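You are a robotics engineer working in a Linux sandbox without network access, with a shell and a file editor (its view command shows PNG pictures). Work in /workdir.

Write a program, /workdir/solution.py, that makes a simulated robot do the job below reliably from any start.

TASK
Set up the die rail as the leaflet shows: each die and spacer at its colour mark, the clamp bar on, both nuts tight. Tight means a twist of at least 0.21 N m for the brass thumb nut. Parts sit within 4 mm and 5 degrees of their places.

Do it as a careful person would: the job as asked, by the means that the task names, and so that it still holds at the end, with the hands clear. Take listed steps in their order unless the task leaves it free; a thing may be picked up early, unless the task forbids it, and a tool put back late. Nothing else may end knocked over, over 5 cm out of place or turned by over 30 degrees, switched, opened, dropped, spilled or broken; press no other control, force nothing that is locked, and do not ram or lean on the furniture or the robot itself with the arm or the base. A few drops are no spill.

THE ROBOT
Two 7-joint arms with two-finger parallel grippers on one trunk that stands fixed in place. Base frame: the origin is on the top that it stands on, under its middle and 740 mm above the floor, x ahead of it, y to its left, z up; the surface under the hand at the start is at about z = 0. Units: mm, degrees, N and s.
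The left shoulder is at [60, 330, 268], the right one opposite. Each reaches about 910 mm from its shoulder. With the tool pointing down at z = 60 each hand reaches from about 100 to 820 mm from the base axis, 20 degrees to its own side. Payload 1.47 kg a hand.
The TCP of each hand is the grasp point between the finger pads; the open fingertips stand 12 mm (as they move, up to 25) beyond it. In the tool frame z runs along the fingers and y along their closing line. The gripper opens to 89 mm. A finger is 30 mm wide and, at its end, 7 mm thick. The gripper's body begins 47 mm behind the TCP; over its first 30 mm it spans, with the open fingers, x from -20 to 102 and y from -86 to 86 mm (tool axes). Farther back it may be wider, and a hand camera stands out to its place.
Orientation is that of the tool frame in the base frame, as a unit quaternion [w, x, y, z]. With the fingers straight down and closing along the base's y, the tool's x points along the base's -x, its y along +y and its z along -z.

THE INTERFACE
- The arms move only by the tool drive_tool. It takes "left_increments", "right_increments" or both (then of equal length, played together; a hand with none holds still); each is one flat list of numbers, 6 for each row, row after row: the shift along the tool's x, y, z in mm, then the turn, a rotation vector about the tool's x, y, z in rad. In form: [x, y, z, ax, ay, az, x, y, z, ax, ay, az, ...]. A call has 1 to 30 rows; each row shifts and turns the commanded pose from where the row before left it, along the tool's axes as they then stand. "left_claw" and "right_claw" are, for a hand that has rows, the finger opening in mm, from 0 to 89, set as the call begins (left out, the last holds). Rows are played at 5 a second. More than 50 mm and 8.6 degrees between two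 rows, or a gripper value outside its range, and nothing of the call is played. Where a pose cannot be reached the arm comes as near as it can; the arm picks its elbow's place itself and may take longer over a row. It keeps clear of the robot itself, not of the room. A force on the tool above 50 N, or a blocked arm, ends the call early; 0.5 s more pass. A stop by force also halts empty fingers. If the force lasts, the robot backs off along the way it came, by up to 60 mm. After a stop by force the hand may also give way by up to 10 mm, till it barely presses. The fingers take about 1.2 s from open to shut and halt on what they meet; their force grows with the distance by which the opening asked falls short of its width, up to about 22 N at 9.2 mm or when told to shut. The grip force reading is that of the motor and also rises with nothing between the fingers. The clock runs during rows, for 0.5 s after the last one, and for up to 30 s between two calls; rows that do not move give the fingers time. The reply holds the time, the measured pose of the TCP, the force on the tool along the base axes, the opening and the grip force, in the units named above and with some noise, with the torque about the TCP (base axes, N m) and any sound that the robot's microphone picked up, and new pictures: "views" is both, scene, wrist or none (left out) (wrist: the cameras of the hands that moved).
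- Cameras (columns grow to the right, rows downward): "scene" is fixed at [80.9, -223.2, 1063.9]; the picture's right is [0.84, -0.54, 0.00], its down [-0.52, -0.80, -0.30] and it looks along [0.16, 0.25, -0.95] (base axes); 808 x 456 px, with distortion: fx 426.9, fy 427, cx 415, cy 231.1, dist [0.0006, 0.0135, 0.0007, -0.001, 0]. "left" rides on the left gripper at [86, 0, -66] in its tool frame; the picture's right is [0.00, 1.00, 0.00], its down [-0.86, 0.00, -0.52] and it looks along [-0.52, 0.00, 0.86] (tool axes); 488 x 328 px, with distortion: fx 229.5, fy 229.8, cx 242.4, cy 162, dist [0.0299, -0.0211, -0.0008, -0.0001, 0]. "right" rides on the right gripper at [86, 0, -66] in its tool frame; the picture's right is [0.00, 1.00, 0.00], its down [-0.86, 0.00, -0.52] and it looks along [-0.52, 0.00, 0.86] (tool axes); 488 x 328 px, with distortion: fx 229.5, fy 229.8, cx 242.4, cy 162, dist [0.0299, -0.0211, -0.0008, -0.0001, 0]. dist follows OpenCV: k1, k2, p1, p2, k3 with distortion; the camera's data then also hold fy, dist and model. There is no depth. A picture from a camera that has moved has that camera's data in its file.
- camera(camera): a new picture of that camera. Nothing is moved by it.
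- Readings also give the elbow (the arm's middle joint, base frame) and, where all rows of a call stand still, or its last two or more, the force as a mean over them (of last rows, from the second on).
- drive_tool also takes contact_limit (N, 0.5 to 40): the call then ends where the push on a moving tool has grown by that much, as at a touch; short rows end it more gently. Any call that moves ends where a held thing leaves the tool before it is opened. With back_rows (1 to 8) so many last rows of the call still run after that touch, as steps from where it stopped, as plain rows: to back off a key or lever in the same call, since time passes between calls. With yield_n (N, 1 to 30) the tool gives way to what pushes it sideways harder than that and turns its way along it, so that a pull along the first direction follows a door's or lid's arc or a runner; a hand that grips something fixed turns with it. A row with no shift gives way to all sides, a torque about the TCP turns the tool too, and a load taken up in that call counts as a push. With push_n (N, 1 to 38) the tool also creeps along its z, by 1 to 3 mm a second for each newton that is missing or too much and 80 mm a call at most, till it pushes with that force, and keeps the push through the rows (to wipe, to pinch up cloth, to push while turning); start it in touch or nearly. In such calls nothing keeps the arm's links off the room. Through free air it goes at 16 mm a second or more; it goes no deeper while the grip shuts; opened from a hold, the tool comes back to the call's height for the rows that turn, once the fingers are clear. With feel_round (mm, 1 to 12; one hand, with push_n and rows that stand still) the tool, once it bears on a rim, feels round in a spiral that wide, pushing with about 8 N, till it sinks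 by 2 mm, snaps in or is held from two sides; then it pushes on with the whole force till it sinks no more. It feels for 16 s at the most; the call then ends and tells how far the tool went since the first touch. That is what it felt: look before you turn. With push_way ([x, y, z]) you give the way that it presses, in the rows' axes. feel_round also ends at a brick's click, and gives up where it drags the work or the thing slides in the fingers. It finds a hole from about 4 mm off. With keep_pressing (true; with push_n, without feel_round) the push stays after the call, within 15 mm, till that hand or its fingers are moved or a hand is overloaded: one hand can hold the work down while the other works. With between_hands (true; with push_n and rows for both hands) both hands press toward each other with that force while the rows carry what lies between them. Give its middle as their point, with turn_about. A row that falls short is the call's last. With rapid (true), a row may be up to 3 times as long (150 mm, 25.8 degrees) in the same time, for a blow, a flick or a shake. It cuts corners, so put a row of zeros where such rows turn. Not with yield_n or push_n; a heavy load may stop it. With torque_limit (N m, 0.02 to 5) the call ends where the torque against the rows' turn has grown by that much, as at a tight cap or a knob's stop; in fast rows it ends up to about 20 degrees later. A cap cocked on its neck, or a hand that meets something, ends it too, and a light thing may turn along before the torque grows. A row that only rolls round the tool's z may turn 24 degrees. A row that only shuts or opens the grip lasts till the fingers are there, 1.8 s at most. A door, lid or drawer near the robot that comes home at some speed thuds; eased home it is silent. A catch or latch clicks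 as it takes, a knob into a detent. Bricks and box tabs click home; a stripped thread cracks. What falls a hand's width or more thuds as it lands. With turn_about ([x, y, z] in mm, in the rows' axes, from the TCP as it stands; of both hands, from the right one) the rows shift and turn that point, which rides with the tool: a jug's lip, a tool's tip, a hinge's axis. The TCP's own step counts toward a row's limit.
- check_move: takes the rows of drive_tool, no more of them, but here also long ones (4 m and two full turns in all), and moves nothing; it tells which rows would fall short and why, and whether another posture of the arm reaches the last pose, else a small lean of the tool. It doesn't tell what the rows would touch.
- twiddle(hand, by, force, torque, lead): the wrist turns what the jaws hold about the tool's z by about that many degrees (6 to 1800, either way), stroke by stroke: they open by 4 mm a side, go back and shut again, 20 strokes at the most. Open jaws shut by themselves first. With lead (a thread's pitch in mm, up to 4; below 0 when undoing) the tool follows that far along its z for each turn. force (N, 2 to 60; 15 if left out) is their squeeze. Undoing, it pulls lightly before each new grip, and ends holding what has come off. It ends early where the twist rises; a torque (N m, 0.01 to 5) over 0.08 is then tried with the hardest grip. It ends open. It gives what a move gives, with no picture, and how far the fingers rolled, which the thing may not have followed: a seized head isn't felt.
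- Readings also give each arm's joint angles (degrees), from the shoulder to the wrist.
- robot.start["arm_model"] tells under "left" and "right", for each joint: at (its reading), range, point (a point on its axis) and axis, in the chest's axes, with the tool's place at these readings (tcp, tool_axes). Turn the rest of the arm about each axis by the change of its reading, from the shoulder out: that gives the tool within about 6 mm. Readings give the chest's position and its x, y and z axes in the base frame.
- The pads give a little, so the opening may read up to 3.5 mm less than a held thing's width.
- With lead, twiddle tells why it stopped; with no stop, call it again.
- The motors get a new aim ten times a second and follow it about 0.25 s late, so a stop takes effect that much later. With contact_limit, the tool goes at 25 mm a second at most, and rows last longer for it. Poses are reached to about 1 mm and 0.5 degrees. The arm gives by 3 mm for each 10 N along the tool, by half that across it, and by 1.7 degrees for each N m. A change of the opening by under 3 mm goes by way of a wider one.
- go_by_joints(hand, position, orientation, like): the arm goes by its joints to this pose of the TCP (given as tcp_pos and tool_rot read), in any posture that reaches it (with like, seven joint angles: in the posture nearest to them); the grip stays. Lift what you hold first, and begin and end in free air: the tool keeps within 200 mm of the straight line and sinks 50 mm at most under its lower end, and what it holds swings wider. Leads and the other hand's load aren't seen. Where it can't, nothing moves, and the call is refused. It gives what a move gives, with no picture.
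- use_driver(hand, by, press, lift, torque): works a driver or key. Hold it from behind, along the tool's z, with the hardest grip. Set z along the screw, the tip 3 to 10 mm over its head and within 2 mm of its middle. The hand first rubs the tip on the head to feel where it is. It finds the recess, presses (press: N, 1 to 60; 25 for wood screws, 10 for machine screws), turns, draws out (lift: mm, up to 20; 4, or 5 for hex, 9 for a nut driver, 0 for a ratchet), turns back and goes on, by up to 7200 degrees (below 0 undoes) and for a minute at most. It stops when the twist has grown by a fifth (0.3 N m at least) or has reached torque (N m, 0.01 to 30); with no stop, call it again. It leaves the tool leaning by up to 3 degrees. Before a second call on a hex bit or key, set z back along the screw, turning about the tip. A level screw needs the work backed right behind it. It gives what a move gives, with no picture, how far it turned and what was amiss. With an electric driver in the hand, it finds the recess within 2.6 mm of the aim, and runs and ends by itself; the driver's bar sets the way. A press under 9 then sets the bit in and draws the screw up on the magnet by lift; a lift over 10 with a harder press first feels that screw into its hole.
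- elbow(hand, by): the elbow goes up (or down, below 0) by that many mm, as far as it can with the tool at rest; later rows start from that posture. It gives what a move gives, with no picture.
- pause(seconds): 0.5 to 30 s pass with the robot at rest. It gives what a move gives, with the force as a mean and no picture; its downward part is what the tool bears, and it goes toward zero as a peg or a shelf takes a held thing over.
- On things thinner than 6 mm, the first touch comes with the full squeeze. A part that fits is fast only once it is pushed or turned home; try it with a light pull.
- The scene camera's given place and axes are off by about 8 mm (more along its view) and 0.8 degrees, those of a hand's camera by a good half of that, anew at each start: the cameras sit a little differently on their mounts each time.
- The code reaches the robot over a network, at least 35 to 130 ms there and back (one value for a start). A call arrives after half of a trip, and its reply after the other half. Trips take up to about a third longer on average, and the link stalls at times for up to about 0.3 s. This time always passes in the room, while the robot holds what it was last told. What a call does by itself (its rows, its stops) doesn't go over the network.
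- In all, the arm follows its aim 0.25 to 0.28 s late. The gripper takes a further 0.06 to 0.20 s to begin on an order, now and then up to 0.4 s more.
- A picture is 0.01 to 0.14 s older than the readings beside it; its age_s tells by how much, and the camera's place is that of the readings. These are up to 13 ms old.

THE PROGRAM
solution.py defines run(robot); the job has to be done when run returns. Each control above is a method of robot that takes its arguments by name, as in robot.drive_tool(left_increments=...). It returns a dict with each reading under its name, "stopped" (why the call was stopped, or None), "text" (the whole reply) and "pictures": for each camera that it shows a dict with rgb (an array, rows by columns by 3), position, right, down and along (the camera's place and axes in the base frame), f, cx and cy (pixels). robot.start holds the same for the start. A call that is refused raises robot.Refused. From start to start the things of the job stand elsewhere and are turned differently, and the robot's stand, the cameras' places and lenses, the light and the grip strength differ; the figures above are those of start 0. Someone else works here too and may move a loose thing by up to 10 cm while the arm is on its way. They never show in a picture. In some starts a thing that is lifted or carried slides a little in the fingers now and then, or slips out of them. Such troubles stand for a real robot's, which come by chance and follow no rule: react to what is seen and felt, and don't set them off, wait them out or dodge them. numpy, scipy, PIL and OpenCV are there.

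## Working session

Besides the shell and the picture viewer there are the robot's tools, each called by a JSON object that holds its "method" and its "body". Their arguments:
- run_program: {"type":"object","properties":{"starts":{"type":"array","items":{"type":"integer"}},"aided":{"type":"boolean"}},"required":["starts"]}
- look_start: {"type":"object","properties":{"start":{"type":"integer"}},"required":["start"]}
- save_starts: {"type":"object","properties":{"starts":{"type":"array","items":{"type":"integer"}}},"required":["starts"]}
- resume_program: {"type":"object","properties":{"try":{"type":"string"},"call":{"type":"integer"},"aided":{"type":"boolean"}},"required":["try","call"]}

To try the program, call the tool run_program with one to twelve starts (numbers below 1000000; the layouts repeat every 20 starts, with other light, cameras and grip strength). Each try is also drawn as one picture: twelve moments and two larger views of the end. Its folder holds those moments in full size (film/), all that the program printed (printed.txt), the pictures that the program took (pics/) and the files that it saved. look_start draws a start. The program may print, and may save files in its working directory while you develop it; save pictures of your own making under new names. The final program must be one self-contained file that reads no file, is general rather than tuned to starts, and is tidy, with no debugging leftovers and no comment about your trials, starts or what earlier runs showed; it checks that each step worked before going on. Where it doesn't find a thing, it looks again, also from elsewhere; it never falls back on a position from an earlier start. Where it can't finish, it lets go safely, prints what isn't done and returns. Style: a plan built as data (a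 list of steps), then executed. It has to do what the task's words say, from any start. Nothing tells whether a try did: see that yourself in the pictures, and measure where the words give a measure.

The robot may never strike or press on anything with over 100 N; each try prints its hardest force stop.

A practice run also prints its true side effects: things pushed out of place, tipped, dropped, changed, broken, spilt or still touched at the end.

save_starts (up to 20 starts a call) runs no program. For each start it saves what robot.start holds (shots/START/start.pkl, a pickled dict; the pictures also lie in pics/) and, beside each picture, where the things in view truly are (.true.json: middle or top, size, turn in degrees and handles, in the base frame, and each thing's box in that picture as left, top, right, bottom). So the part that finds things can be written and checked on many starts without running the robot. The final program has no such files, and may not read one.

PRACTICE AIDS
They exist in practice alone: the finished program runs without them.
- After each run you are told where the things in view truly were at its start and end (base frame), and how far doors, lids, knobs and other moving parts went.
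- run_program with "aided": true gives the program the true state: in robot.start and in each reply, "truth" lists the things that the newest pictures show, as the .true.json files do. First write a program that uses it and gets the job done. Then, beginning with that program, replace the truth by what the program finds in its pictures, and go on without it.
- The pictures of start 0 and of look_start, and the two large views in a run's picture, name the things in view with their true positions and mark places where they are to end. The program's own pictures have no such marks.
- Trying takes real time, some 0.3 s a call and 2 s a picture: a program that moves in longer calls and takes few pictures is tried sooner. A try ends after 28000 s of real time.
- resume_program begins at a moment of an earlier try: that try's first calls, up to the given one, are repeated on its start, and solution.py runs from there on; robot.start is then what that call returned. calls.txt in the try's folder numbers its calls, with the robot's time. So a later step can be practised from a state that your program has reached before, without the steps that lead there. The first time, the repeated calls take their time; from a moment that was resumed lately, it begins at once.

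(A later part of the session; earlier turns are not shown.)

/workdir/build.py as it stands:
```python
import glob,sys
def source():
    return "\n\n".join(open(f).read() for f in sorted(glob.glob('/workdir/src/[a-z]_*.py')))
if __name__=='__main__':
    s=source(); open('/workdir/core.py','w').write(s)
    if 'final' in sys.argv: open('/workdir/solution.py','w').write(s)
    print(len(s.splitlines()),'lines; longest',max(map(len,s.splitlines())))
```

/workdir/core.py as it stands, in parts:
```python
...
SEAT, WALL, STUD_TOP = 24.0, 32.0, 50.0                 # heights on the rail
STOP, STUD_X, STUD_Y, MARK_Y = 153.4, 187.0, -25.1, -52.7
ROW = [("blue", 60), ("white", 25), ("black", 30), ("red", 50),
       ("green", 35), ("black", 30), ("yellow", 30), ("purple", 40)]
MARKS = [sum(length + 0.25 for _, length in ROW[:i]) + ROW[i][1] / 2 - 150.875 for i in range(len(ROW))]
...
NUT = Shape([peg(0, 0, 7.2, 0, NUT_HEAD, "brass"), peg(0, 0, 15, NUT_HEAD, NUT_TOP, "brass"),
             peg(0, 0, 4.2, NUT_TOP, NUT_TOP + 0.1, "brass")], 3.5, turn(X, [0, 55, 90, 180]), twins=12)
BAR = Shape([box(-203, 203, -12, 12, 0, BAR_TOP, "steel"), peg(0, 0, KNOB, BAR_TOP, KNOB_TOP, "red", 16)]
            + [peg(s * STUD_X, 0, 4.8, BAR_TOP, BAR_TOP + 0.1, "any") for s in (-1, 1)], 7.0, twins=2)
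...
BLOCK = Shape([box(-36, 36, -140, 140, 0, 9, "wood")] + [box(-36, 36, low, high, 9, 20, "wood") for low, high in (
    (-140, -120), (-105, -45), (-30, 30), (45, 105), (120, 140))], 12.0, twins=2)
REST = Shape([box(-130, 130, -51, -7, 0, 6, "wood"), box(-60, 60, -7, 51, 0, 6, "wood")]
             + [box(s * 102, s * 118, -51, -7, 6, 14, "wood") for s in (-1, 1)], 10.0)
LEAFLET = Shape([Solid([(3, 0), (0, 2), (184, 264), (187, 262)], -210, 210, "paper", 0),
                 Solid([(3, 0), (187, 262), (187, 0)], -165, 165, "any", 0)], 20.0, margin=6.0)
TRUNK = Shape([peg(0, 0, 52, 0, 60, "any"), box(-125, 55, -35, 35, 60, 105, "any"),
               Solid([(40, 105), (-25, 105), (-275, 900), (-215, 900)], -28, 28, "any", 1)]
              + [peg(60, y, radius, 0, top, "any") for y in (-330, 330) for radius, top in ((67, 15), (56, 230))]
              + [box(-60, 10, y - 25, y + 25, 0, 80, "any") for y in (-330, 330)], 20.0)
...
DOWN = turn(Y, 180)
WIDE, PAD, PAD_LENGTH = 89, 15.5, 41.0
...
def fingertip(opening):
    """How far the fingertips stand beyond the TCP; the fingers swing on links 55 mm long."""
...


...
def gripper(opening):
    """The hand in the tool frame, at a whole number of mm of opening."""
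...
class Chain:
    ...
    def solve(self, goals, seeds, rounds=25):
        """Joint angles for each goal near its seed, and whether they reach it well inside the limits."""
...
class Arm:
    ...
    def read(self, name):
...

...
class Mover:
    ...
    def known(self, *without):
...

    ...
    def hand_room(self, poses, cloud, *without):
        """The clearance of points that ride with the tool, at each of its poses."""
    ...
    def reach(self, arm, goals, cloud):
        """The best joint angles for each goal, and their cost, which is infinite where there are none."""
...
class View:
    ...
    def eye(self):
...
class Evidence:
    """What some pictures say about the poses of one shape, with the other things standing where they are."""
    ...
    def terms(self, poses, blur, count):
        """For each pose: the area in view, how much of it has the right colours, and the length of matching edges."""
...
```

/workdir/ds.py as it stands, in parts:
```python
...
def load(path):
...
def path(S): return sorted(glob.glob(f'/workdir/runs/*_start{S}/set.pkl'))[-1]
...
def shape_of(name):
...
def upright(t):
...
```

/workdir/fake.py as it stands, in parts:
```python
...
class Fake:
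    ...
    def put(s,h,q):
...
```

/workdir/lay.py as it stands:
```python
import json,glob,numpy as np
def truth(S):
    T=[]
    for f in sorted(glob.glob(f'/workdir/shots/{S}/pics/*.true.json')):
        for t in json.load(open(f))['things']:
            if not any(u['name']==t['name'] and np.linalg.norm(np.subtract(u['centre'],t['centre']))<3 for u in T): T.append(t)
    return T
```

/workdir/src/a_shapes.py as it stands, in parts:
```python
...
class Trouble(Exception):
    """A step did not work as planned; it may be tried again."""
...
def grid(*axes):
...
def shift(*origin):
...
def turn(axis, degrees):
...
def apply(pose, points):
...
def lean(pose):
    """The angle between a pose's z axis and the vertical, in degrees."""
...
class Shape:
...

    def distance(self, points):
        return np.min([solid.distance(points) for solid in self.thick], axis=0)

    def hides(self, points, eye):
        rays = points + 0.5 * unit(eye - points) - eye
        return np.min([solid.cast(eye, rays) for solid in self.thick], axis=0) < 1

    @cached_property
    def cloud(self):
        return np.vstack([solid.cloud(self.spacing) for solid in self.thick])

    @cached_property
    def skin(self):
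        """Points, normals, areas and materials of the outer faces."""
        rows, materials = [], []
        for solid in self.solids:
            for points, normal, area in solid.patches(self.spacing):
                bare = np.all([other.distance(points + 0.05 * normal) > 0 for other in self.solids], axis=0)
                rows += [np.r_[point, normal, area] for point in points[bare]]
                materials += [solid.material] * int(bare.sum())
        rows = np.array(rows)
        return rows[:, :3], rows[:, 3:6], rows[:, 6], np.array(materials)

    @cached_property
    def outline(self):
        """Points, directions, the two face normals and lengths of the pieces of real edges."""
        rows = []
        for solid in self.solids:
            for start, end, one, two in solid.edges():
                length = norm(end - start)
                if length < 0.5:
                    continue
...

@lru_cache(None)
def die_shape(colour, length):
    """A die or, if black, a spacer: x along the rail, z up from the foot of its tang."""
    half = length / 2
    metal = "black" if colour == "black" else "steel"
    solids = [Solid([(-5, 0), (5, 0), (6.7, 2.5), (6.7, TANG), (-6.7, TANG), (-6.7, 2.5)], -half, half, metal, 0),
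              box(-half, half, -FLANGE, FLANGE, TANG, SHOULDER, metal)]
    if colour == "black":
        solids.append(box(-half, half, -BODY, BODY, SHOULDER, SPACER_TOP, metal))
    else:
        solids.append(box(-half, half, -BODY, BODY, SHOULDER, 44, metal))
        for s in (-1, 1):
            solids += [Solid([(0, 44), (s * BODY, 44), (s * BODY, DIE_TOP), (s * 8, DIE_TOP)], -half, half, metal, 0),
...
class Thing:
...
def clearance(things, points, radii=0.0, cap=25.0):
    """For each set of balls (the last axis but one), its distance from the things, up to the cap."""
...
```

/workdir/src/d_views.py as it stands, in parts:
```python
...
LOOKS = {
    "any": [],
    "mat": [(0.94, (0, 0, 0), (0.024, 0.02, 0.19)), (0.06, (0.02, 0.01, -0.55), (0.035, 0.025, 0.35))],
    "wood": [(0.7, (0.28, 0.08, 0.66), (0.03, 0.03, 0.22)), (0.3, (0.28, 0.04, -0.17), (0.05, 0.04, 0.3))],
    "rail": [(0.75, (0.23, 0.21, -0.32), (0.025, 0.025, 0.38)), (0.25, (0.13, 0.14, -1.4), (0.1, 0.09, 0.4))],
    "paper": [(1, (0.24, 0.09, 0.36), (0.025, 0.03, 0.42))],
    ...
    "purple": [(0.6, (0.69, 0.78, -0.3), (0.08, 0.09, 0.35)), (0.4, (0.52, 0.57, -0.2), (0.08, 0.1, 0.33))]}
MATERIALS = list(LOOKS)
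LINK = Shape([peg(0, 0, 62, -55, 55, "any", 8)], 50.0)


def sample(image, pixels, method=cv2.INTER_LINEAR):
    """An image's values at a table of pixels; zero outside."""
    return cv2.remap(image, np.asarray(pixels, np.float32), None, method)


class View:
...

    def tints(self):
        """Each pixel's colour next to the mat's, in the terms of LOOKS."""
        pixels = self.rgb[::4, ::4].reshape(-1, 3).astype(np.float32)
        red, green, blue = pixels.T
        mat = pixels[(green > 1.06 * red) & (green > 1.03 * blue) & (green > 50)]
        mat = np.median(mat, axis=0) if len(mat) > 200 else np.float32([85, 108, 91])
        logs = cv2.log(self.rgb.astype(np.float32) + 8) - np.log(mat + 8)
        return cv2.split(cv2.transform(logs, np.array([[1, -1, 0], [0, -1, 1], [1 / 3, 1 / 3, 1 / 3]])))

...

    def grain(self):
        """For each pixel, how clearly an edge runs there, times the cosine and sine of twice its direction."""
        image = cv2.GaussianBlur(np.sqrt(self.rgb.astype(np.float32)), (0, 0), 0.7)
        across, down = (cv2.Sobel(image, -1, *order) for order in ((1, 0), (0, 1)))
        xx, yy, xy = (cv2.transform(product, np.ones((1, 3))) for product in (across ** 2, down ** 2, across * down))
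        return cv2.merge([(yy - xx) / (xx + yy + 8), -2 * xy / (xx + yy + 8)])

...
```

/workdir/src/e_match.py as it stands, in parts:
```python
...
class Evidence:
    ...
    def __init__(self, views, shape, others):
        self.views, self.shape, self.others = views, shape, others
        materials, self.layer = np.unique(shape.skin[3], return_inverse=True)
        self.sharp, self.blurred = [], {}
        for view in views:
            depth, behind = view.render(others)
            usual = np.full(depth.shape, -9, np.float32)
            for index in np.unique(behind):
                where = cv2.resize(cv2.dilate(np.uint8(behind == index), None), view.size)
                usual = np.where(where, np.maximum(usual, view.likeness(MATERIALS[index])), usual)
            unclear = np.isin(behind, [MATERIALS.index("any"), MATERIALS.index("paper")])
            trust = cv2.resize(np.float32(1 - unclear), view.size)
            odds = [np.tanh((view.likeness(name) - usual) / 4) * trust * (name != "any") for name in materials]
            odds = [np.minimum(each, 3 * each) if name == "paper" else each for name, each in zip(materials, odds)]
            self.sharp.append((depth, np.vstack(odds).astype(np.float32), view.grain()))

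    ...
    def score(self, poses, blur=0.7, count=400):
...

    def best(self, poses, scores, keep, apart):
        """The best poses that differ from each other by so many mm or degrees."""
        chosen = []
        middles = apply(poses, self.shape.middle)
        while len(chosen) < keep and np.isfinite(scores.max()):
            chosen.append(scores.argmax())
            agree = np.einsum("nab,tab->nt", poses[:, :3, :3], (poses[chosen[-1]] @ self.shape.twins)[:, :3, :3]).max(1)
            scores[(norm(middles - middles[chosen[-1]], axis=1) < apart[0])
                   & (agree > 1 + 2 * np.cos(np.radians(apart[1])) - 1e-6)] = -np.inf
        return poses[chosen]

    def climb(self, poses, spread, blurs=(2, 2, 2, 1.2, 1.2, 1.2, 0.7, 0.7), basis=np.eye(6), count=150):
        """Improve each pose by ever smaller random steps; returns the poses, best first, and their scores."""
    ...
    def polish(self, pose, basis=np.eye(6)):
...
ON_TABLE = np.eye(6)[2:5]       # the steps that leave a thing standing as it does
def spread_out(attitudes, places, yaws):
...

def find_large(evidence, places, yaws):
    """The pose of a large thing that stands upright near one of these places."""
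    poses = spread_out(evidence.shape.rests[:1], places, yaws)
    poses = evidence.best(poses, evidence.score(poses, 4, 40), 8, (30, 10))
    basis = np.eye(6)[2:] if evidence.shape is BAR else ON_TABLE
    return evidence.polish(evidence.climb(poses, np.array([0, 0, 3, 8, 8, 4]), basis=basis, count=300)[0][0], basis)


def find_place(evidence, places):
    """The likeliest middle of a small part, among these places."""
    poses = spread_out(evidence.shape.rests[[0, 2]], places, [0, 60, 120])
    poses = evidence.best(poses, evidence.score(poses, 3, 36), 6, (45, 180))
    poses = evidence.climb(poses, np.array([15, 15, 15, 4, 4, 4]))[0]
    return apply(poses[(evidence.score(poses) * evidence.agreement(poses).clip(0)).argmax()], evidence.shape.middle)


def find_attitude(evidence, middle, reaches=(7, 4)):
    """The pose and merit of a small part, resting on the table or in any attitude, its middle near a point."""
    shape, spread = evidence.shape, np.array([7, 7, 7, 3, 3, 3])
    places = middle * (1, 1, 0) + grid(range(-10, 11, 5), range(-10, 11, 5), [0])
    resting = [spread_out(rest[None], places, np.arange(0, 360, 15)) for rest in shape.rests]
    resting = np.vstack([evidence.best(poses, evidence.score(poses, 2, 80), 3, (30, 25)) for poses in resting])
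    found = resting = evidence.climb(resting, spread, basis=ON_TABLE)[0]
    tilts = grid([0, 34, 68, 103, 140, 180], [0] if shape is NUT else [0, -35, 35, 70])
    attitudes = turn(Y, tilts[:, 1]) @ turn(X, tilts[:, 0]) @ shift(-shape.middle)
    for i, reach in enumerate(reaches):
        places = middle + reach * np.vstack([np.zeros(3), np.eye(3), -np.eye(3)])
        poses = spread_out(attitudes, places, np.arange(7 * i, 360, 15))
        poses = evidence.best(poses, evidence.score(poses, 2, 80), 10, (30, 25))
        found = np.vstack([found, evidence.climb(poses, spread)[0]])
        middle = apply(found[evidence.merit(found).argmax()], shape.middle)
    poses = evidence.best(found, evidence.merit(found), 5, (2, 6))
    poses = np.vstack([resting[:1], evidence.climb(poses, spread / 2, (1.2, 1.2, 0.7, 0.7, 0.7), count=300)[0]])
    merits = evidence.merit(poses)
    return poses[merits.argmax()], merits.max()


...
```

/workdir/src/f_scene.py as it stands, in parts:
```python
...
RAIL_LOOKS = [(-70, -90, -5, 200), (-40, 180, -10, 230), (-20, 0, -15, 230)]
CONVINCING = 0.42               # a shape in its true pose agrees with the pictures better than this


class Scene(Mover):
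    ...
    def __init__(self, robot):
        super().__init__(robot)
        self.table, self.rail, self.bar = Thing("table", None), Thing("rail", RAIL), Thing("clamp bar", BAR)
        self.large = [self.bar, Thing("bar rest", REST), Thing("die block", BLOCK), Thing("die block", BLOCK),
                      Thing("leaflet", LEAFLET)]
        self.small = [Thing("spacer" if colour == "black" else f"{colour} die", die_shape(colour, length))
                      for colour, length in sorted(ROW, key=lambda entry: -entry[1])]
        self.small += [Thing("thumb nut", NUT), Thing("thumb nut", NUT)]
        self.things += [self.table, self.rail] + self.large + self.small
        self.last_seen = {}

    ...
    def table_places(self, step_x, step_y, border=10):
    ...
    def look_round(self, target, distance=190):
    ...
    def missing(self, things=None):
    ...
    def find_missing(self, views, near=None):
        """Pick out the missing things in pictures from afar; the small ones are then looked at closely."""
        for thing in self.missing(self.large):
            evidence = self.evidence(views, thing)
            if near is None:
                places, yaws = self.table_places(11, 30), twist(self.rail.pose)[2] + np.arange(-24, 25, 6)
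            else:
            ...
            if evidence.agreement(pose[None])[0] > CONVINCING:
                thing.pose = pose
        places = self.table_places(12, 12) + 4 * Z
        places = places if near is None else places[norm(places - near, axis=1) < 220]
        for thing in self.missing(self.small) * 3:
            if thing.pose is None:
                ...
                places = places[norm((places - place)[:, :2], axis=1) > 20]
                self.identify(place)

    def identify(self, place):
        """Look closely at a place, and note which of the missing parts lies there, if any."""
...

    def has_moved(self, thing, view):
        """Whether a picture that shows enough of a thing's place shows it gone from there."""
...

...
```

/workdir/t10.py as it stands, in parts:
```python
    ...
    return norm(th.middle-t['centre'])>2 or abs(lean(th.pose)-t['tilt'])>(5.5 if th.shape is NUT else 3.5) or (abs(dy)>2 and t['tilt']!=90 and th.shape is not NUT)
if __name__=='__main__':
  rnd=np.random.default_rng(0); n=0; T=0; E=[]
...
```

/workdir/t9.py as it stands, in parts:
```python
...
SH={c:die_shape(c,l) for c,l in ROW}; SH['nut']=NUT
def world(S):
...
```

```bash
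cd /workdir && cat tmp/a.txt tmp/b.txt
```

```text
  far red-marked die [-4.09  2.64  9.07]
4 t 134 junk [] missing []
    leaflet [-0.6 -8.  -1. ] dyaw 0.1 tilt 0/0
3 t 144 junk [array([ 686., -101.,   29.])] missing []
    leaflet [ 1.5  3.6 -1. ] dyaw 2.4 tilt 0/0
  far blue-marked die [ 2.29 -0.45 14.73]
7 t 179 junk [array([546.,  31.,  23.]), array([545.,  45.,  25.]), array([572., 116.,  28.]), array([545.,   9.,  21.]), array([545.,  59.,  25.]), array([590., 134.,  22.]), array([553.,  40.,  18.])] missing ['leaflet', 'purple die', 'spacer', 'yellow die']
    die block [233.6 200.7   0. ] dyaw -39.5 tilt 0/0
9 t 177 junk [array([595.,  64.,  29.])] missing []
    leaflet [-18.8  -3.8  -1. ] dyaw -5.7 tilt 0/0
  far brass thumb nut [0.8  9.67 6.65]
  far brass thumb nut [-9.88 -5.99  4.06]
12 t 207 junk [array([117., 332.,  15.])] missing ['thumb nut']
    leaflet [-41.6  13.2  -1. ] dyaw -14.1 tilt 0/0
  far purple-marked die [-6.94 -7.45  0.54]
19 t 141 junk [array([542., 220.,  29.]), array([568., 210.,  21.])] missing ['green die']
    leaflet [-0.6 -9.  -1. ] dyaw -0.1 tilt 0/0
  far red-marked die [ 1.72  6.29 12.99]
13 t 130 junk [] missing []
    leaflet [-4.2 -0.7 -1. ] dyaw -0.1 tilt 0/0
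14 t 159 junk [] missing []
    leaflet [-3.1  1.8 -1. ] dyaw 0.6 tilt 0/0
16 t 171 junk [] missing []
    leaflet [-1.5 -6.8 -1. ] dyaw -0.6 tilt 0/0
  far red-marked die [-1.54  1.39 10.59]
18 t 171 junk [] missing []
    leaflet [-2.5  2.  -1. ] dyaw 0.1 tilt 0/0
```

```bash
cd /workdir && export OMP_NUM_THREADS=1 OPENBLAS_NUM_THREADS=1; python3 -m cProfile -o tmp/prof t11.py 12 ; python3 - <<'E'
import pstats; p=pstats.Stats('/workdir/tmp/prof'); p.sort_stats('cumtime').print_stats(22)
E
```

```text
  far brass thumb nut [0.8  9.67 6.65]
  far brass thumb nut [-9.88 -5.99  4.06]
12 t 208 junk [array([117., 332.,  15.])] missing ['thumb nut']
    leaflet [-41.6  13.2  -1. ] dyaw -14.1 tilt 0/0
Mon Dec 21 19:45:47 2026    /workdir/tmp/prof

         8398252 function calls (8381646 primitive calls) in 210.424 seconds

   Ordered by: cumulative time
   List reduced from 2774 to 22 due to restriction <22>

   ncalls  tottime  percall  cumtime  percall filename:lineno(function)
    518/1    0.011    0.000  210.427  210.427 {built-in method builtins.exec}
        1    0.001    0.001  210.427  210.427 t11.py:1(<module>)
        1    0.060    0.060  208.465  208.465 /workdir/core.py:1150(find_missing)
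     2699    0.397    0.000  125.487    0.046 /workdir/core.py:944(score)
     2731   42.687    0.016  118.322    0.043 /workdir/core.py:907(terms)
       14    0.003    0.000   93.011    6.644 /workdir/core.py:1169(identify)
       57    0.034    0.001   78.335    1.374 /workdir/core.py:1015(find_attitude)
      247    0.458    0.002   68.315    0.277 /workdir/core.py:971(climb)
       76    0.002    0.000   64.998    0.855 /workdir/core.py:1071(evidence)
       76    6.988    0.092   64.995    0.855 /workdir/core.py:883(__init__)
       14    0.002    0.000   39.835    2.845 /workdir/core.py:1007(find_place)
     3203    3.721    0.001   34.887    0.011 /workdir/core.py:728(likeness)
    60073   30.119    0.001   30.119    0.001 {remap}
    29594   16.792    0.001   23.461    0.001 /workdir/core.py:924(look_up)
        5    0.001    0.000   23.143    4.629 /workdir/core.py:999(find_large)
     3203    9.313    0.003   18.684    0.006 /workdir/core.py:719(tints)
      380    4.068    0.011   16.520    0.043 /workdir/core.py:695(render)
    97811    9.672    0.000   10.378    0.000 /workdir/core.py:62(apply)
     2731    1.082    0.000   10.034    0.004 /workdir/core.py:899(maps)
     5223    9.858    0.002    9.858    0.002 {GaussianBlur}
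   439432    8.525    0.000    8.525    0.000 {method 'reduce' of 'numpy.ufunc' objects}
     6998    1.424    0.000    7.749    0.001 {built-in method builtins.sum}
```

```bash
cd /workdir && python3 - <<'E'
p='src/d_views.py'; s=open(p).read()
a=s.index('    def tints(self):'); b=s.index('    def grain(self):')
s=s[:a]+'''    @cached_property
    def tints(self):
        """Each pixel's colour next to the mat's, as its index among the TINTS."""
        pixels = self.rgb[::4, ::4].reshape(-1, 3).astype(np.float32)
        red, green, blue = pixels.T
        mat = pixels[(green > 1.06 * red) & (green > 1.03 * blue) & (green > 50)]
        mat = np.median(mat, axis=0) if len(mat) > 200 else np.float32([85, 108, 91])
        logs = cv2.log(self.rgb.astype(np.float32) + 8) - np.log(mat + 8)
        tints = cv2.split(cv2.transform(logs, np.array([[1, -1, 0], [0, -1, 1], [1 / 3, 1 / 3, 1 / 3]])))
        cells = [np.searchsorted((axis[1:] + axis[:-1]) / 2, tint) for axis, tint in zip(TINTS, tints)]
        return np.int32(np.ravel_multi_index(cells, [len(axis) for axis in TINTS]))

    def likeness(self, material):
        """The logarithm of each pixel's likelihood if it shows this material."""
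        return likeness_table(material)[self.tints] / np.float32(12)

'''+s[b:]
s=s.replace('''MATERIALS = list(LOOKS)
''','''MATERIALS = list(LOOKS)
TINTS = np.arange(-1, 1.7, 0.015), np.arange(-1.7, 1.2, 0.015), np.arange(-2.6, 1.6, 0.12)
''')
s=s.replace('''def sample(image''','''@lru_cache(None)
def likeness_table(material):
    """For all the TINTS, the logarithm of their likelihood on this material, in twelfths."""
    density = np.full([len(axis) for axis in TINTS], 0.02, np.float32)
    for share, middle, spread in LOOKS[material]:
        bells = [np.float32(np.exp(-0.5 * ((axis - m) / s) ** 2) / (2.507 * s))
                 for axis, m, s in zip(TINTS, middle, spread)]
        density += share * np.einsum("i,j,k->ijk", *bells)
    return np.int8(np.round(12 * np.log(density))).ravel()


def sample(image''')
open(p,'w').write(s)

p='src/e_match.py'; s=open(p).read()
s=s.replace('''if name == "paper" else each for name, each in zip(materials, odds)]''','''if shape is LEAFLET else each for each in odds]''')
s=s.replace('''    return evidence.polish(evidence.climb(poses, np.array([0, 0, 3, 8, 8, 4]), basis=basis, count=300)[0][0], basis)
''','''    poses = evidence.climb(poses, np.array([0, 0, 3, 8, 8, 4]), basis=basis)[0]
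    return evidence.polish(evidence.surest(poses), basis)
''')
s=s.replace('''    poses = spread_out(evidence.shape.rests[[0, 2]], places, [0, 60, 120])
    poses = evidence.best(poses, evidence.score(poses, 3, 36), 6, (45, 180))
    poses = evidence.climb(poses, np.array([15, 15, 15, 4, 4, 4]))[0]
    return apply(poses[(evidence.score(poses) * evidence.agreement(poses).clip(0)).argmax()], evidence.shape.middle)
''','''    shape = evidence.shape
    likely = np.argsort(-evidence.score(shift(places) @ shape.rests[0], 3, 36))[:400]
    poses = spread_out(shape.rests[[0, 2]], places[likely], [0, 60, 120])
    poses = evidence.best(poses, evidence.score(poses, 3, 60), 6, (45, 180))
    return apply(evidence.surest(evidence.climb(poses, np.array([15, 15, 15, 4, 4, 4]), count=80)[0]), shape.middle)
''')
s=s.replace('''    def best(self''','''    def surest(self, poses):
        return poses[(self.score(poses) * self.agreement(poses).clip(0) ** 2).argmax()]

    def best(self''')
open(p,'w').write(s)

p='src/f_scene.py'; s=open(p).read()
s=s.replace('''        self.large = [self.bar, Thing("bar rest", REST), Thing("die block", BLOCK), Thing("die block", BLOCK),
                      Thing("leaflet", LEAFLET)]
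''','''        self.large = [self.bar, Thing("leaflet", LEAFLET), Thing("die block", BLOCK), Thing("die block", BLOCK),
                      Thing("bar rest", REST)]
''')
s=s.replace('''        places = self.table_places(12, 12) + 4 * Z
''','''        places = self.table_places(12, 12) + 4 * Z
        places = places[clearance(self.known(*self.small), places[:, None] + 40 * Z) > 8]
''')
s=s.replace("self.identify(place)","self.identify(place, thing)")
a=s.index('    def identify('); b=s.index('    def has_moved')
s=s[:a]+'''    def identify(self, place, guess):
        """Look closely at a place, and note which of the missing parts lies there, if any."""
        try:
            views = self.look_round(place)
        except Trouble:
            return
        matches = []
        for thing in {thing.shape: thing for thing in [guess] + self.missing(self.small)}.values():
            evidence = self.evidence(views, thing)
            pose, merit = find_attitude(evidence, place)
            agreement = evidence.agreement(pose[None])[0]
            matches.append((merit, agreement, thing, evidence.polish(pose)))
            if agreement > UNMISTAKABLE and "white" not in thing.shape.skin[3]:
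                break
        _, agreement, thing, pose = max(matches, key=lambda match: match[0])
        if agreement > CONVINCING:
            thing.pose, thing.views = pose, views

'''+s[b:]
s=s.replace('''better than this
''','''better than this
UNMISTAKABLE = 0.65             # no wrong shape agrees this well, save the white die: its label looks like steel
''')
open(p,'w').write(s)
E
python3 build.py; export OMP_NUM_THREADS=1 OPENBLAS_NUM_THREADS=1
(python3 t11.py 4 3 7 9 12 > tmp/a.txt 2>&1 &  python3 t11.py 19 13 14 16 18 > tmp/b.txt 2>&1; wait); cat tmp/a.txt tmp/b.txt
```

```text
1221 lines; longest 120
  far red-marked die [-2.05  2.23 15.29]
4 t 89 junk [] missing []
    leaflet [-1.4 13.2 -1. ] dyaw -0.3 tilt 0/0
  far blue-marked die [  6.13   6.41 -13.83]
  far green-marked die [10.93 17.51 -0.39]
3 t 74 junk [array([439., 379.,  24.]), array([ 171., -226.,   28.]), array([ 181., -216.,   19.]), array([ 181., -232.,   29.]), array([429., 377.,  23.])] missing ['die block', 'die block', 'purple die', 'white die']
    leaflet [-1.4  9.1 -1. ] dyaw -0.5 tilt 0/0
    spacer [0.7 0.8 1.6] dyaw -0.4 tilt 13/34
  far blue-marked die [ 1.86 -0.15 13.64]
7 t 81 junk [array([ 664., -205.,   32.])] missing ['purple die']
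    leaflet [-7.1  8.4 -1. ] dyaw 0.2 tilt 0/0
9 t 57 junk [array([602.,  72.,  29.])] missing []
    leaflet [-18.9  13.6  -1. ] dyaw -5.8 tilt 0/0
12 t 52 junk [array([ 656., -114.,   29.]), array([686., -99.,  32.])] missing ['blue die']
    leaflet [-41.6  13.8  -1. ] dyaw -14.1 tilt 0/0
19 t 90 junk [array([570., 213.,  24.])] missing ['green die']
    leaflet [-1.8  0.  -1. ] dyaw 0.4 tilt 0/0
13 t 81 junk [array([557., 123.,  25.]), array([552., 105.,  25.]), array([557.,  47.,  34.]), array([558.,  77.,  24.]), array([557., 167.,  25.]), array([560., -99.,  29.]), array([565., 148.,  22.]), array([572., -41.,  30.]), array([ 570., -190.,   32.]), array([ 560., -208.,   28.]), array([543.,  77.,  25.]), array([ 552., -112.,   24.]), array([569., 114.,  22.]), array([582., -11.,  30.]), array([ 555., -133.,   21.]), array([585., -29.,  27.])] missing ['leaflet', 'purple die', 'green die', 'spacer', 'yellow die', 'white die']
14 t 71 junk [] missing []
    leaflet [-2.7  1.8 -1. ] dyaw 0.5 tilt 0/0
16 t 53 junk [array([618., 266.,  25.]), array([ 671., -130.,   28.])] missing ['blue die']
    leaflet [-2.6 -5.9 -1. ] dyaw 0.0 tilt 0/0
  far red-marked die [-1.69 -3.12 10.23]
18 t 59 junk [array([583., -64.,  32.]), array([604., -62.,  29.]), array([568., -62.,  31.])] missing ['purple die']
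    leaflet [-1.7 18.5 -1. ] dyaw -0.1 tilt 0/0
```

```bash
cd /workdir && cat > t12.py <<'E'
from t9 import *
for S in map(int,sys.argv[1:]):
    views,truth,known=world(S); vs=[v for v in views if v.tag in('survey','rail')]
    sv=dict((n,p) for n,p in pickle.load(open(f'tmp/surv{S}.pkl','rb')))
    if S in(9,12): [k for k in known if k.shape is LEAFLET][0].pose=sv['leaflet']
    lo,hi=known[0].shape.hull.low,known[0].shape.hull.high
    places=grid(np.arange(lo[0]+10,hi[0]-10,12),np.arange(lo[1]+10,hi[1]-10,12),[4]); out=[]
    for t in truth:
        sh=shape_of(t['name'])
        if sh not in SH.values(): continue
        ev=Evidence(vs,sh,known); d=norm((places-t['centre'])[:,:2],axis=1)<14
        s=ev.score(shift(places)@sh.rests[0],3,36); r1=(s>s[d].max()).sum()
        poses=spread_out(sh.rests[[0,2]],places[d],[0,60,120]); a,c,e=ev.terms(poses,3,60); i=(c+3*e).argmax()
        out.append('%s r%d a%d c%d e%d'%(t['name'][:3],r1,a[i],c[i],3*e[i]))
    print(S,*out,sep=' | ')
E
export OMP_NUM_THREADS=1 OPENBLAS_NUM_THREADS=1
(python3 t12.py 4 3 7 9 12 > tmp/a.txt 2>&1 &  python3 t12.py 19 13 14 16 18 > tmp/b.txt 2>&1; wait); cat tmp/a.txt tmp/b.txt
```

```text
4 | gre r25 a4238 c1329 e814 | gap r10 a5089 c2561 e367 | pur r9 a7794 c2356 e-287 | whi r16 a3137 c1797 e54 | yel r2 a20074 c6222 e1517 | blu r0 a16677 c8253 e3134 | gap r0 a7394 c4515 e179 | red r5 a3823 c1553 e921 | bra r1 a3266 c702 e883 | bra r0 a4216 c2020 e1038
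3 | gre r6 a7122 c2198 e173 | gap r4 a3338 c1806 e217 | pur r32 a1447 c479 e566 | whi r49 a427 c173 e117 | yel r0 a14560 c4465 e3801 | blu r3392 a5855 c288 e1159 | gap r1 a4520 c1886 e215 | red r4 a6671 c3478 e1735 | bra r4 a1952 c732 e566 | bra r0 a3737 c1723 e525
7 | gre r0 a15285 c6056 e4779 | gap r1 a15486 c6232 e619 | pur r1728 a2452 c223 e661 | whi r28 a4249 c2715 e1343 | yel r26 a7317 c2569 e947 | blu r0 a18323 c6969 e1016 | gap r24 a3364 c851 e166 | red r1 a11461 c4333 e2003 | bra r1 a2489 c1299 e247 | bra r0 a3807 c1255 e761
9 | blu r3432 a4788 c1217 e1363 | gre r2 a6866 c2056 e1858 | gap r4 a4255 c1459 e73 | pur r0 a9886 c4012 e2955 | whi r3 a6416 c3786 e1537 | yel r88 a2325 c717 e558 | gap r1 a2231 c1348 e138 | red r12 a3312 c1506 e1014 | bra r0 a3941 c1385 e658 | bra r1 a2922 c1408 e378
12 | gre r0 a10468 c2504 e3816 | gap r12 a3521 c1987 e64 | pur r1 a12068 c451 e1885 | whi r16 a2339 c1083 e635 | yel r12 a2322 c981 e585 | blu r2477 a4955 c199 e1072 | gap r0 a19526 c10959 e560 | red r12 a2371 c1015 e731 | bra r0 a5360 c1909 e984 | bra r1 a4015 c1779 e982
19 | gre r0 a8350 c974 e2344 | gap r0 a14525 c6079 e664 | pur r140 a8501 c3392 e-138 | whi r23 a1166 c678 e500 | yel r0 a18599 c5850 e4004 | blu r0 a10915 c3801 e738 | gap r17 a4126 c1671 e264 | red r14 a3230 c1539 e895 | bra r0 a4399 c2140 e1116 | bra r1 a3110 c1377 e214
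13 | gre r0 a17767 c3355 e4540 | gap r14 a4195 c990 e240 | pur r11 a2884 c996 e631 | whi r33 a1289 c455 e388 | yel r9 a6047 c1695 e1058 | blu r0 a14082 c6404 e2221 | gap r2 a3986 c2166 e294 | red r4 a3624 c1351 e916 | bra r2 a3520 c1007 e727 | bra r0 a3806 c2013 e501
14 | gre r1 a1845 c721 e329 | gap r1 a12546 c8304 e64 | pur r6 a3311 c1247 e516 | whi r9 a1963 c906 e171 | yel r19 a3159 c150 e428 | blu r1 a4631 c1738 e1133 | gap r0 a18627 c12111 e443 | red r4 a2854 c1510 e754 | bra r1 a3918 c1930 e418 | bra r0 a3421 c1634 e934
16 | gre r5 a8465 c2225 e2187 | gap r8 a2878 c1174 e138 | pur r23 a2366 c836 e511 | whi r77 a1475 c778 e542 | yel r0 a16614 c6936 e2126 | blu r2470 a4611 c732 e1800 | gap r0 a11481 c6459 e326 | red r2 a5150 c2289 e957 | bra r1 a2164 c976 e417 | bra r4 a1996 c667 e395
18 | gre r0 a25538 c7074 e2543 | gap r1 a13006 c8938 e517 | pur r2214 a2796 c638 e991 | whi r41 a2407 c1438 e582 | yel r4 a3910 c1383 e1192 | blu r0 a22268 c9066 e8731 | gap r0 a18051 c11477 e499 | red r3 a5391 c1827 e939 | bra r0 a3927 c1685 e942 | bra r1 a2549 c909 e666
```

```bash
cd /workdir && python3 - <<'E'
p='src/e_match.py'; s=open(p).read()
a=s.index('def find_large'); b=s.index('def find_attitude')
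s=s[:a]+'''def find_large(evidence, places, yaws):
    """The pose of a large thing that stands upright near one of these places."""
    poses = spread_out(evidence.shape.rests[:1], places, yaws)
    poses = poses[np.argsort(-evidence.score(poses, 4, 30))[:2500]]
    poses = evidence.best(poses, evidence.weighted(poses, 4, 200), 6, (40, 10))
    basis = np.eye(6)[2:] if evidence.shape is BAR else ON_TABLE
    for blurs in (4, 4, 4), (2, 2, 2, 1.2, 1.2, 1.2, 0.7, 0.7):
        poses = evidence.climb(poses, np.array([0, 0, 2.5, 8, 8, 4]), blurs, basis, 300)[0]
        poses = evidence.best(poses, evidence.weighted(poses), 2, (5, 2))
    return evidence.polish(poses[0], basis)


def find_place(evidence, places):
    """The likeliest middle of a small part, among these places."""
    shape = evidence.shape
    poses = np.vstack([spread_out(shape.rests[[0]], places, [0, 45, 90, 135]),
                       spread_out(shape.rests[[2]], places, [0, 90])])
    poses = evidence.best(poses, evidence.score(poses, 3, 36), 6, (45, 180))
    poses = evidence.climb(poses, np.array([15, 15, 15, 4, 4, 4]), count=80)[0]
    return apply(poses[evidence.weighted(poses).argmax()], shape.middle)


'''+s[b:]
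s=s.replace('''    def surest(self, poses):
        return poses[(self.score(poses) * self.agreement(poses).clip(0) ** 2).argmax()]

''','''    def weighted(self, poses, blur=0.7, count=400):
        """A score for comparing far places, which does not favour the ones that fill more of the pictures."""
        area, colours, edges = self.terms(poses, blur, count)
        return (colours + 3 * edges) / np.sqrt(area + 100) * (colours / (area + 100)).clip(0)

''')
open(p,'w').write(s)
p='src/f_scene.py'; s=open(p).read()
s=s.replace('''        places = self.table_places(12, 12) + 4 * Z
        places = places[clearance(self.known(*self.small), places[:, None] + 40 * Z) > 8]
''','''        places = self.table_places(12, 12) + 4 * Z
        tall = [thing for thing in self.known() if thing.shape in (TRUNK, LEAFLET)]
        places = places[clearance(tall, places[:, None] + grid([0], [-45, 0, 45], [30])) > 5]
        places[clearance(self.known(*self.small), places[:, None]) < 0, 2] = 10
''')
open(p,'w').write(s)
E
python3 build.py; export OMP_NUM_THREADS=1 OPENBLAS_NUM_THREADS=1
(python3 t11.py 4 3 7 9 12 > tmp/a.txt 2>&1 &  python3 t11.py 19 13 14 16 18 > tmp/b.txt 2>&1; wait); cat tmp/a.txt tmp/b.txt
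```

```text
1229 lines; longest 120
  far red-marked die [-1.87  2.11 15.19]
4 t 111 junk [] missing []
    leaflet [-2.  -7.9 -1. ] dyaw 0.2 tilt 0/0
3 t 91 junk [] missing []
    leaflet [-2.7  0.6 -1. ] dyaw 0.6 tilt 0/0
  far gap spacer [ 2.13 -4.05  8.99]
7 t 119 junk [] missing []
    leaflet [-5.8 -1.6 -1. ] dyaw -0.7 tilt 0/0
  far blue-marked die [ 7.8   3.58 -9.01]
9 t 101 junk [] missing []
    leaflet [-19.7  -3.8  -1. ] dyaw -5.6 tilt 0/0
12 t 111 junk [] missing []
    leaflet [-41.6  13.   -1. ] dyaw -14.1 tilt 0/0
  far green-marked die [ 8.89 -5.11  5.16]
19 t 112 junk [array([543., 225.,  29.])] missing []
    leaflet [-0.6 -8.7 -1. ] dyaw -0.1 tilt 0/0
  far red-marked die [-3.32 -0.55 10.65]
13 t 88 junk [] missing []
    leaflet [-4.2 -0.7 -1. ] dyaw -0.1 tilt 0/0
14 t 114 junk [] missing []
    leaflet [-2.9  1.8 -1. ] dyaw 0.6 tilt 0/0
16 t 106 junk [] missing []
    leaflet [-1.2 -6.7 -1. ] dyaw -0.5 tilt 0/0
18 t 104 junk [] missing []
    leaflet [-2.8  0.2 -1. ] dyaw 0.2 tilt 0/0
    thumb nut [ 0.7  0.3 -0.3] dyaw 16.3 tilt 6/0
```

```bash
cd /workdir && cat > src/g_grips.py <<'E'
# ---------------------------------------------------------------- grips

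CRUISE = 92.0                   # the height at which hands and their loads are clear of the low things
STEEPEST = 62.0                 # how far a hand may lean from the vertical


class Grips:
    """All the ways to pinch a shape: the tool's poses in its frame, the widths, and where the pads touch."""

    def __init__(self, shape):
        points, normals, areas, _ = shape.skin
        rows = []
        for closing, angle in itertools.product([0] if shape is NUT else [0, 90], range(0, 360, 15)):
            axes = shift(shape.middle) @ turn(Z, closing) @ turn(Y, angle) @ DOWN
            skin, cloud = apply(inv(axes), points), apply(inv(axes), shape.cloud)
            facing = abs(normals @ axes[:3, 1]) > 0.99
            for side, tip in grid(np.linspace(-10, 10, 9), range(-13, min(21, int(cloud[:, 2].min()) + 46), 3)):
                half = abs(cloud[(abs(cloud[:, 0] - side) < PAD + 2.5) & (cloud[:, 2] < tip + 2.5), 1]).max(initial=0)
                touch = facing & (abs(skin[:, 0] - side) < PAD) & (skin[:, 2] < tip) & (abs(skin[:, 1]) > half - 0.5)
                area = areas[touch].sum() * (1 if shape.twins.shape[0] == 2 and shape is not BAR else 4)
                if area > 500 and half < 33:
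                    lever = np.average(skin[touch], 0, areas[touch])
                    rows += [(twin @ axes @ shift(side, 0, tip - fingertip(2 * half)), round(2 * half), lever, side,
                              500 / area + abs(side - lever[0]) / 12) for twin in shape.twins]
        self.poses, self.widths, self.levers, self.sides, self.costs = map(np.array, zip(*rows))
        self.shape = shape

    def costs_at(self, pose, steepest):
        """How awkward each grip is with the shape in this attitude; infinite if the hand meets the table."""
        tools = pose @ self.poses
        leans = 180 - lean(tools)
        torques = abs(np.cross(self.levers, tools[:, 2, :3])[:, 1]) * self.shape.radius / 400
        costs = np.where(leans < steepest, (leans / 35) ** 2 + torques, np.inf)
        for width in np.unique(self.widths):
            rows = np.flatnonzero((self.widths == width) & (leans < steepest))
            costs[rows[apply(tools[rows], gripper(width).corners)[..., 2].min(-1) < 2]] = np.inf
        return costs


grips_of = lru_cache(None)(Grips)


def backed(tool, by=45):
    return tool @ shift(0, 0, -by)


def raised(tool, cloud):
    """The pose straight above from which these points are at the cruising height."""
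    return shift(np.maximum(15, CRUISE - apply(tool, cloud)[..., 2].min(-1))[..., None] * Z) @ tool


@dataclass
class Way:
    """How one arm takes a thing and brings it to a goal."""
    cost: float
    arm: Arm
    thing: Thing
    grip: np.ndarray            # the tool's pose in the thing's frame
    width: int
    goal: np.ndarray
    openings: tuple             # of the fingers, as they come and as they leave
    joints: tuple               # of the arm, at the thing and at the goal


class Planner(Scene):
    """Chooses grips, and places on the table where a part can be put down to be gripped anew."""

    def __init__(self, robot):
        super().__init__(robot)
        self.failed = []        # tool poses at which a grip did not work

    def site_room(self, thing, tools, width):
        """For each of the tool's poses at a thing: the fingers' best opening, and the clearance then."""
        def room_along(paths, opening):
            return self.hand_room(np.stack(paths, 1), gripper(opening).cloud, thing).min(1)

        room = room_along([tools], width)
        if room.max() < 1.5:
            return np.full(len(tools), width), room
        room = np.minimum(room, room_along([shift(0, 0, up) @ tools for up in (12, 30, 60)], width))
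        away = [backed(tools, by) for by in (0, 15, 30, 45)] + [shift(0, 0, 25) @ backed(tools)]
        spares = np.array([7, 11, 16])
        rooms = np.minimum(room, [room_along(away, width + spare) for spare in spares])
        best = np.minimum(rooms, spares[:, None] / 2 - 0.1 * rooms).argmax(0)
        return width + spares[best], np.minimum(rooms, spares[:, None] / 2)[best, range(len(tools))]

    def way_with(self, thing, grip, width, goals, goal_costs):
        """The cheapest way with this grip, or None; and whether the hand has room for it at all."""
        tools = np.vstack([thing.pose[None], goals]) @ grip
        if self.site_room(thing, tools[:1], width)[1][0] < 1.5:
            return None, False
        openings, room = self.site_room(thing, tools, width)
        free = np.flatnonzero(room >= 1.5)[:25]
        if len(free) < 2:
            return None, False
        ways, cloud = [], gripper(width).cloud
        for arm in self.arms:
            joints, costs = self.reach(arm, tools[free], cloud)
            for lifted in raised(backed(tools[free]), cloud), shift(0, 0, CRUISE) @ tools[free]:
                costs[~arm.chain.solve(lifted, joints)[1]] = np.inf
            costs += np.r_[0, goal_costs][free] + 4 / room[free] + abs(joints - joints[0]).max(1) / 150
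            i = 1 + costs[1:].argmin()
            if np.isfinite(costs[0] + costs[i]):
                ways.append(Way(costs[0] + costs[i], arm, thing, grip, width, goals[free[i] - 1],
                                tuple(openings[free[[0, i]]]), tuple(joints[[0, i]])))
        return min(ways, key=lambda way: way.cost, default=None), True

    def plan(self, thing, goals, goal_costs=None, steepest=STEEPEST, centred=False):
        """The best way to bring a thing to one of these poses, which differ only along the table; or None."""
        grips = grips_of(thing.shape)
        costs = grips.costs + grips.costs_at(thing.pose, STEEPEST) + grips.costs_at(goals[0], steepest)
        costs[centred & (grips.sides != 0)] = np.inf
        tools = thing.pose @ grips.poses
        for failed in self.failed:
            costs += 2 * np.exp(-norm(tools[:, :3, 3] - failed[:3, 3], axis=1) / 6
                                - norm(tools[:, :3, :3] - failed[:3, :3], axis=(1, 2)))
        goal_costs = np.zeros(len(goals)) if goal_costs is None else goal_costs
        ways, tried = [], np.zeros(len(costs))
        for i in np.argsort(costs)[:np.isfinite(costs).sum()]:
            if len(ways) == 10 or (ways and costs[i] + 1 > min(way.cost for way in ways)):
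                break
            if tried[i] < 2:
                way, roomy = self.way_with(thing, grips.poses[i], grips.widths[i], goals, goal_costs)
                tried[abs(tools[:, :3, :3] - tools[i, :3, :3]).max((1, 2)) < 0.01] += roomy * (1 if way else 2)
                ways += [replace(way, cost=way.cost + costs[i])] if way else []
        return min(ways, key=lambda way: way.cost, default=None)

    def free_poses(self, thing, rest, near):
        """Poses in a resting attitude on open stretches of the table, best first, and their costs."""
        places = self.table_places(20, 20, border=45)
        room = clearance([each for each in self.known(thing) if each is not self.table],
                         places[:, None] + grid([0], [0], [10, 60]), cap=130.0)
        span = np.min([norm(places - arm.chain.points[0] * (1, 1, 0), axis=1) for arm in self.arms], axis=0)
        costs = np.where(room > 45, (130 - room) / 40 + norm(places - near, axis=1) / 250 + abs(span - 330) / 120, 99)
        spots = []
        while len(spots) < 4 and costs.min() < 99:
            spots.append((costs.min(), places[costs.argmin()]))
            costs[norm(places - spots[-1][1], axis=1) < 110] = 99
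        if not spots:
            raise Trouble("no free place on the table")
        costs, places = map(np.array, zip(*spots))
        yaws = np.arange(0, 360, 30)
        poses, costs = spread_out(rest[None], places, yaws), np.repeat(costs, len(yaws))
        free = clearance([each for each in self.known(thing) if each is not self.table],
                         apply(poses, thing.shape.cloud)) > 15
        return poses[free], costs[free]

    def plan_turnover(self, thing):
        """A way to put a part on the open table in an attitude nearer to upright."""
        for rest in sorted(thing.shape.rests, key=lean):
            if lean(rest) > max(1, lean(thing.pose) - 15):
                break
            way = self.plan(thing, *self.free_poses(thing, rest, thing.middle))
            if way:
                return way
        return None
E
python3 build.py; cat > t13.py <<'E'
from t10 import *
import fake,os
def scene(S,cls=Planner):
    views,truth,known=world(S); sc=cls(fake.Fake(S)); sc.table.shape,sc.table.pose=known[0].shape,np.eye(4); sc.rail.pose=known[2].pose
    if S in(9,12): [k for k in known if k.shape is LEAFLET][0].pose=dict(pickle.load(open(f'tmp/surv{S}.pkl','rb')))['leaflet']
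    f=f'tmp/parts{S}.pkl'
    if not os.path.exists(f):
        out=[]
        for t in truth:
            if shape_of(t['name']) in SH.values():
                vs=[v for v in views if isinstance(v.tag,dict) and v.tag['name']==t['name'] and norm(np.subtract(v.tag['centre'],t['centre']))<15]
                ev=Evidence(vs,shape_of(t['name']),known); out.append((t['name'],ev.polish(find_attitude(ev,np.array(t['centre']))[0])))
        pickle.dump(out,open(f,'wb'))
    for k in known[3:]+[Thing(n,shape_of(n),p) for n,p in pickle.load(open(f,'rb'))]:
        [t for t in sc.missing() if t.shape is k.shape][0].pose=k.pose
    for a in sc.arms: a.reading=a.robot.put(a.side,a.rest_joints)
    return sc
def show(w):
    if not w: return 'NONE'
    return '%s c%.1f w%d open%s lean %d>%d g%s'%(w.arm.side[0],w.cost,w.width,np.array(w.openings),180-lean(w.thing.pose@w.grip),180-lean(w.goal@w.grip),(w.grip[:3,3]+w.grip[:3,2]*fingertip(w.width)).round(1))
if __name__=='__main__':
  for S in map(int,sys.argv[1:]):
    sc=scene(S); print('start',S)
    jobs=[(die_shape(*ROW[i]),shift(MARKS[i]-1.2-.1*i,0,14),{'steepest':16}) for i in range(8)]+[(BAR,shift(0,STUD_Y,WALL),{'steepest':5})]+[(NUT,shift(s*STUD_X,STUD_Y,50),dict(steepest=5,centred=True)) for s in(-1,1)]
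    for shape,place,kw in jobs:
        goal=sc.rail.pose@place; th=min([t for t in sc.things if t.shape is shape and not t.fitted],key=lambda t:norm(t.middle-goal[:3,3])); t0=time.time(); txt=''
        l=lean(th.pose)
        for k in range(3):
            w=sc.plan(th,goal@shape.twins,**kw)
            if w: break
            w=sc.plan_turnover(th); txt+=' TURN[%s to %s %d]'%(show(w),w and w.goal[:2,3].round(),lean(w.goal) if w else -1)
            if not w: break
            th.pose=w.goal
        if txt or not w or w.cost>5.5 or S==3: print('  ',th.name,'%d'%l,txt,show(w),'%.1fs'%(time.time()-t0),flush=True)
        th.pose=goal; th.fitted=True
E
export OMP_NUM_THREADS=1 OPENBLAS_NUM_THREADS=1
(python3 t13.py 3 4 7 9 12 > tmp/a.txt 2>&1 &  python3 t13.py 19 13 14 16 18 > tmp/b.txt 2>&1; wait); cat tmp/a.txt tmp/b.txt
```

```text
1387 lines; longest 120
Still running in the background as job /tmp/bash_jobs.1000/96a050019276 (pid 2867).
```

```bash
cd /workdir && cat tmp/a.txt tmp/b.txt
```

```text
start 3
   blue die 0  l c3.1 w24 open[40 40] lean 0>0 g[-0.  0. 24.] 4.6s
   white die 0  l c4.8 w24 open[40 31] lean 0>0 g[-5.  0. 24.] 27.3s
   spacer 0  l c4.6 w24 open[40 35] lean 15>15 g[-4.2  0.  26.1] 26.8s
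   red die 0  r c2.2 w24 open[40 40] lean 0>0 g[-0.  0. 24.] 9.4s
   green die 59  r c8.6 w24 open[35 40] lean 59>0 g[-7.5  0.  33. ] 6.8s
   spacer 33  r c5.2 w24 open[40 31] lean 33>0 g[-2.5  0.  24. ] 12.0s
   yellow die 0  l c4.1 w24 open[40 35] lean 14>15 g[ 7.8  0.  26. ] 17.9s
   purple die 0  l c2.7 w24 open[40 35] lean 0>0 g[ 0.  0. 24.] 8.9s
   clamp bar 0  l c4.0 w17 open[33 24] lean 0>0 g[ 0.   5.  10.5] 8.6s
   thumb nut 3  r c2.7 w29 open[45 45] lean 3>0 g[0.  0.  9.1] 5.1s
   thumb nut 2  l c2.6 w29 open[45 45] lean 2>0 g[-0.  -0.   9.1] 4.0s
start 4
   white die 89  TURN[l c10.5 w24 open[35 40] lean 44>45 g[-3.2  0.  32.7] to [520. 360.] 0] l c4.6 w24 open[40 31] lean 0>0 g[-5.  0. 24.] 28.9s
   red die 101  TURN[r c9.5 w50 open[57 66] lean 11>56 g[-0. -5. 26.] to [ 373. -612.] 33] r c3.4 w24 open[40 40] lean 33>0 g[ 0.  0. 24.] 8.5s
start 7
   blue die 92  TURN[r c11.0 w60 open[71 67] lean 47>45 g[-0.  -4.2 14.7] to [ 310. -540.] 0] r c2.6 w24 open[40 40] lean 0>0 g[ 0.  0. 24.] 4.3s
   spacer 90  TURN[NONE to None -1] NONE 0.0s
start 9
   blue die 0  r c6.4 w24 open[40 40] lean 14>15 g[ 3.   0.  34.1] 2.6s
   green die 0  r c6.7 w24 open[40 31] lean 0>0 g[ 0.  0. 24.] 44.4s
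start 19
   spacer 89  TURN[NONE to None -1] NONE 0.9s
   green die 0  TURN[r c6.5 w35 open[51 51] lean 14>15 g[ 0.   6.  13.1] to [-80. 170.] 0] l c6.5 w24 open[35 31] lean 15>15 g[ 0.6  0.  33.4] 75.1s
start 13
   red die 102  TURN[r c10.7 w50 open[61 66] lean 57>45 g[-0.  -2.1 16.8] to [ 490. -480.] 0] r c2.3 w24 open[40 40] lean 0>0 g[-0.  0. 24.] 9.2s
   thumb nut 59  TURN[r c8.1 w29 open[45 40] lean 14>45 g[ 0.  -2.8 15.3] to [ 350. -480.] 0] r c3.0 w29 open[45 45] lean 0>0 g[-0.  -0.   6.1] 5.4s
start 14
   spacer 32  l c7.8 w24 open[31 40] lean 35>15 g[ 9.1 -0.  24.8] 5.4s
   green die 0  TURN[l c4.0 w35 open[51 51] lean 30>30 g[ 0.   9.2 15.1] to [280. 570.] 0] l c3.9 w24 open[40 31] lean 0>0 g[ 0.  0. 24.] 32.1s
   yellow die 0  l c5.5 w24 open[35 31] lean 15>15 g[ 2.6 -0.  35.7] 10.9s
   purple die 33  l c6.0 w24 open[40 35] lean 33>0 g[ 0.  0. 24.] 8.3s
```

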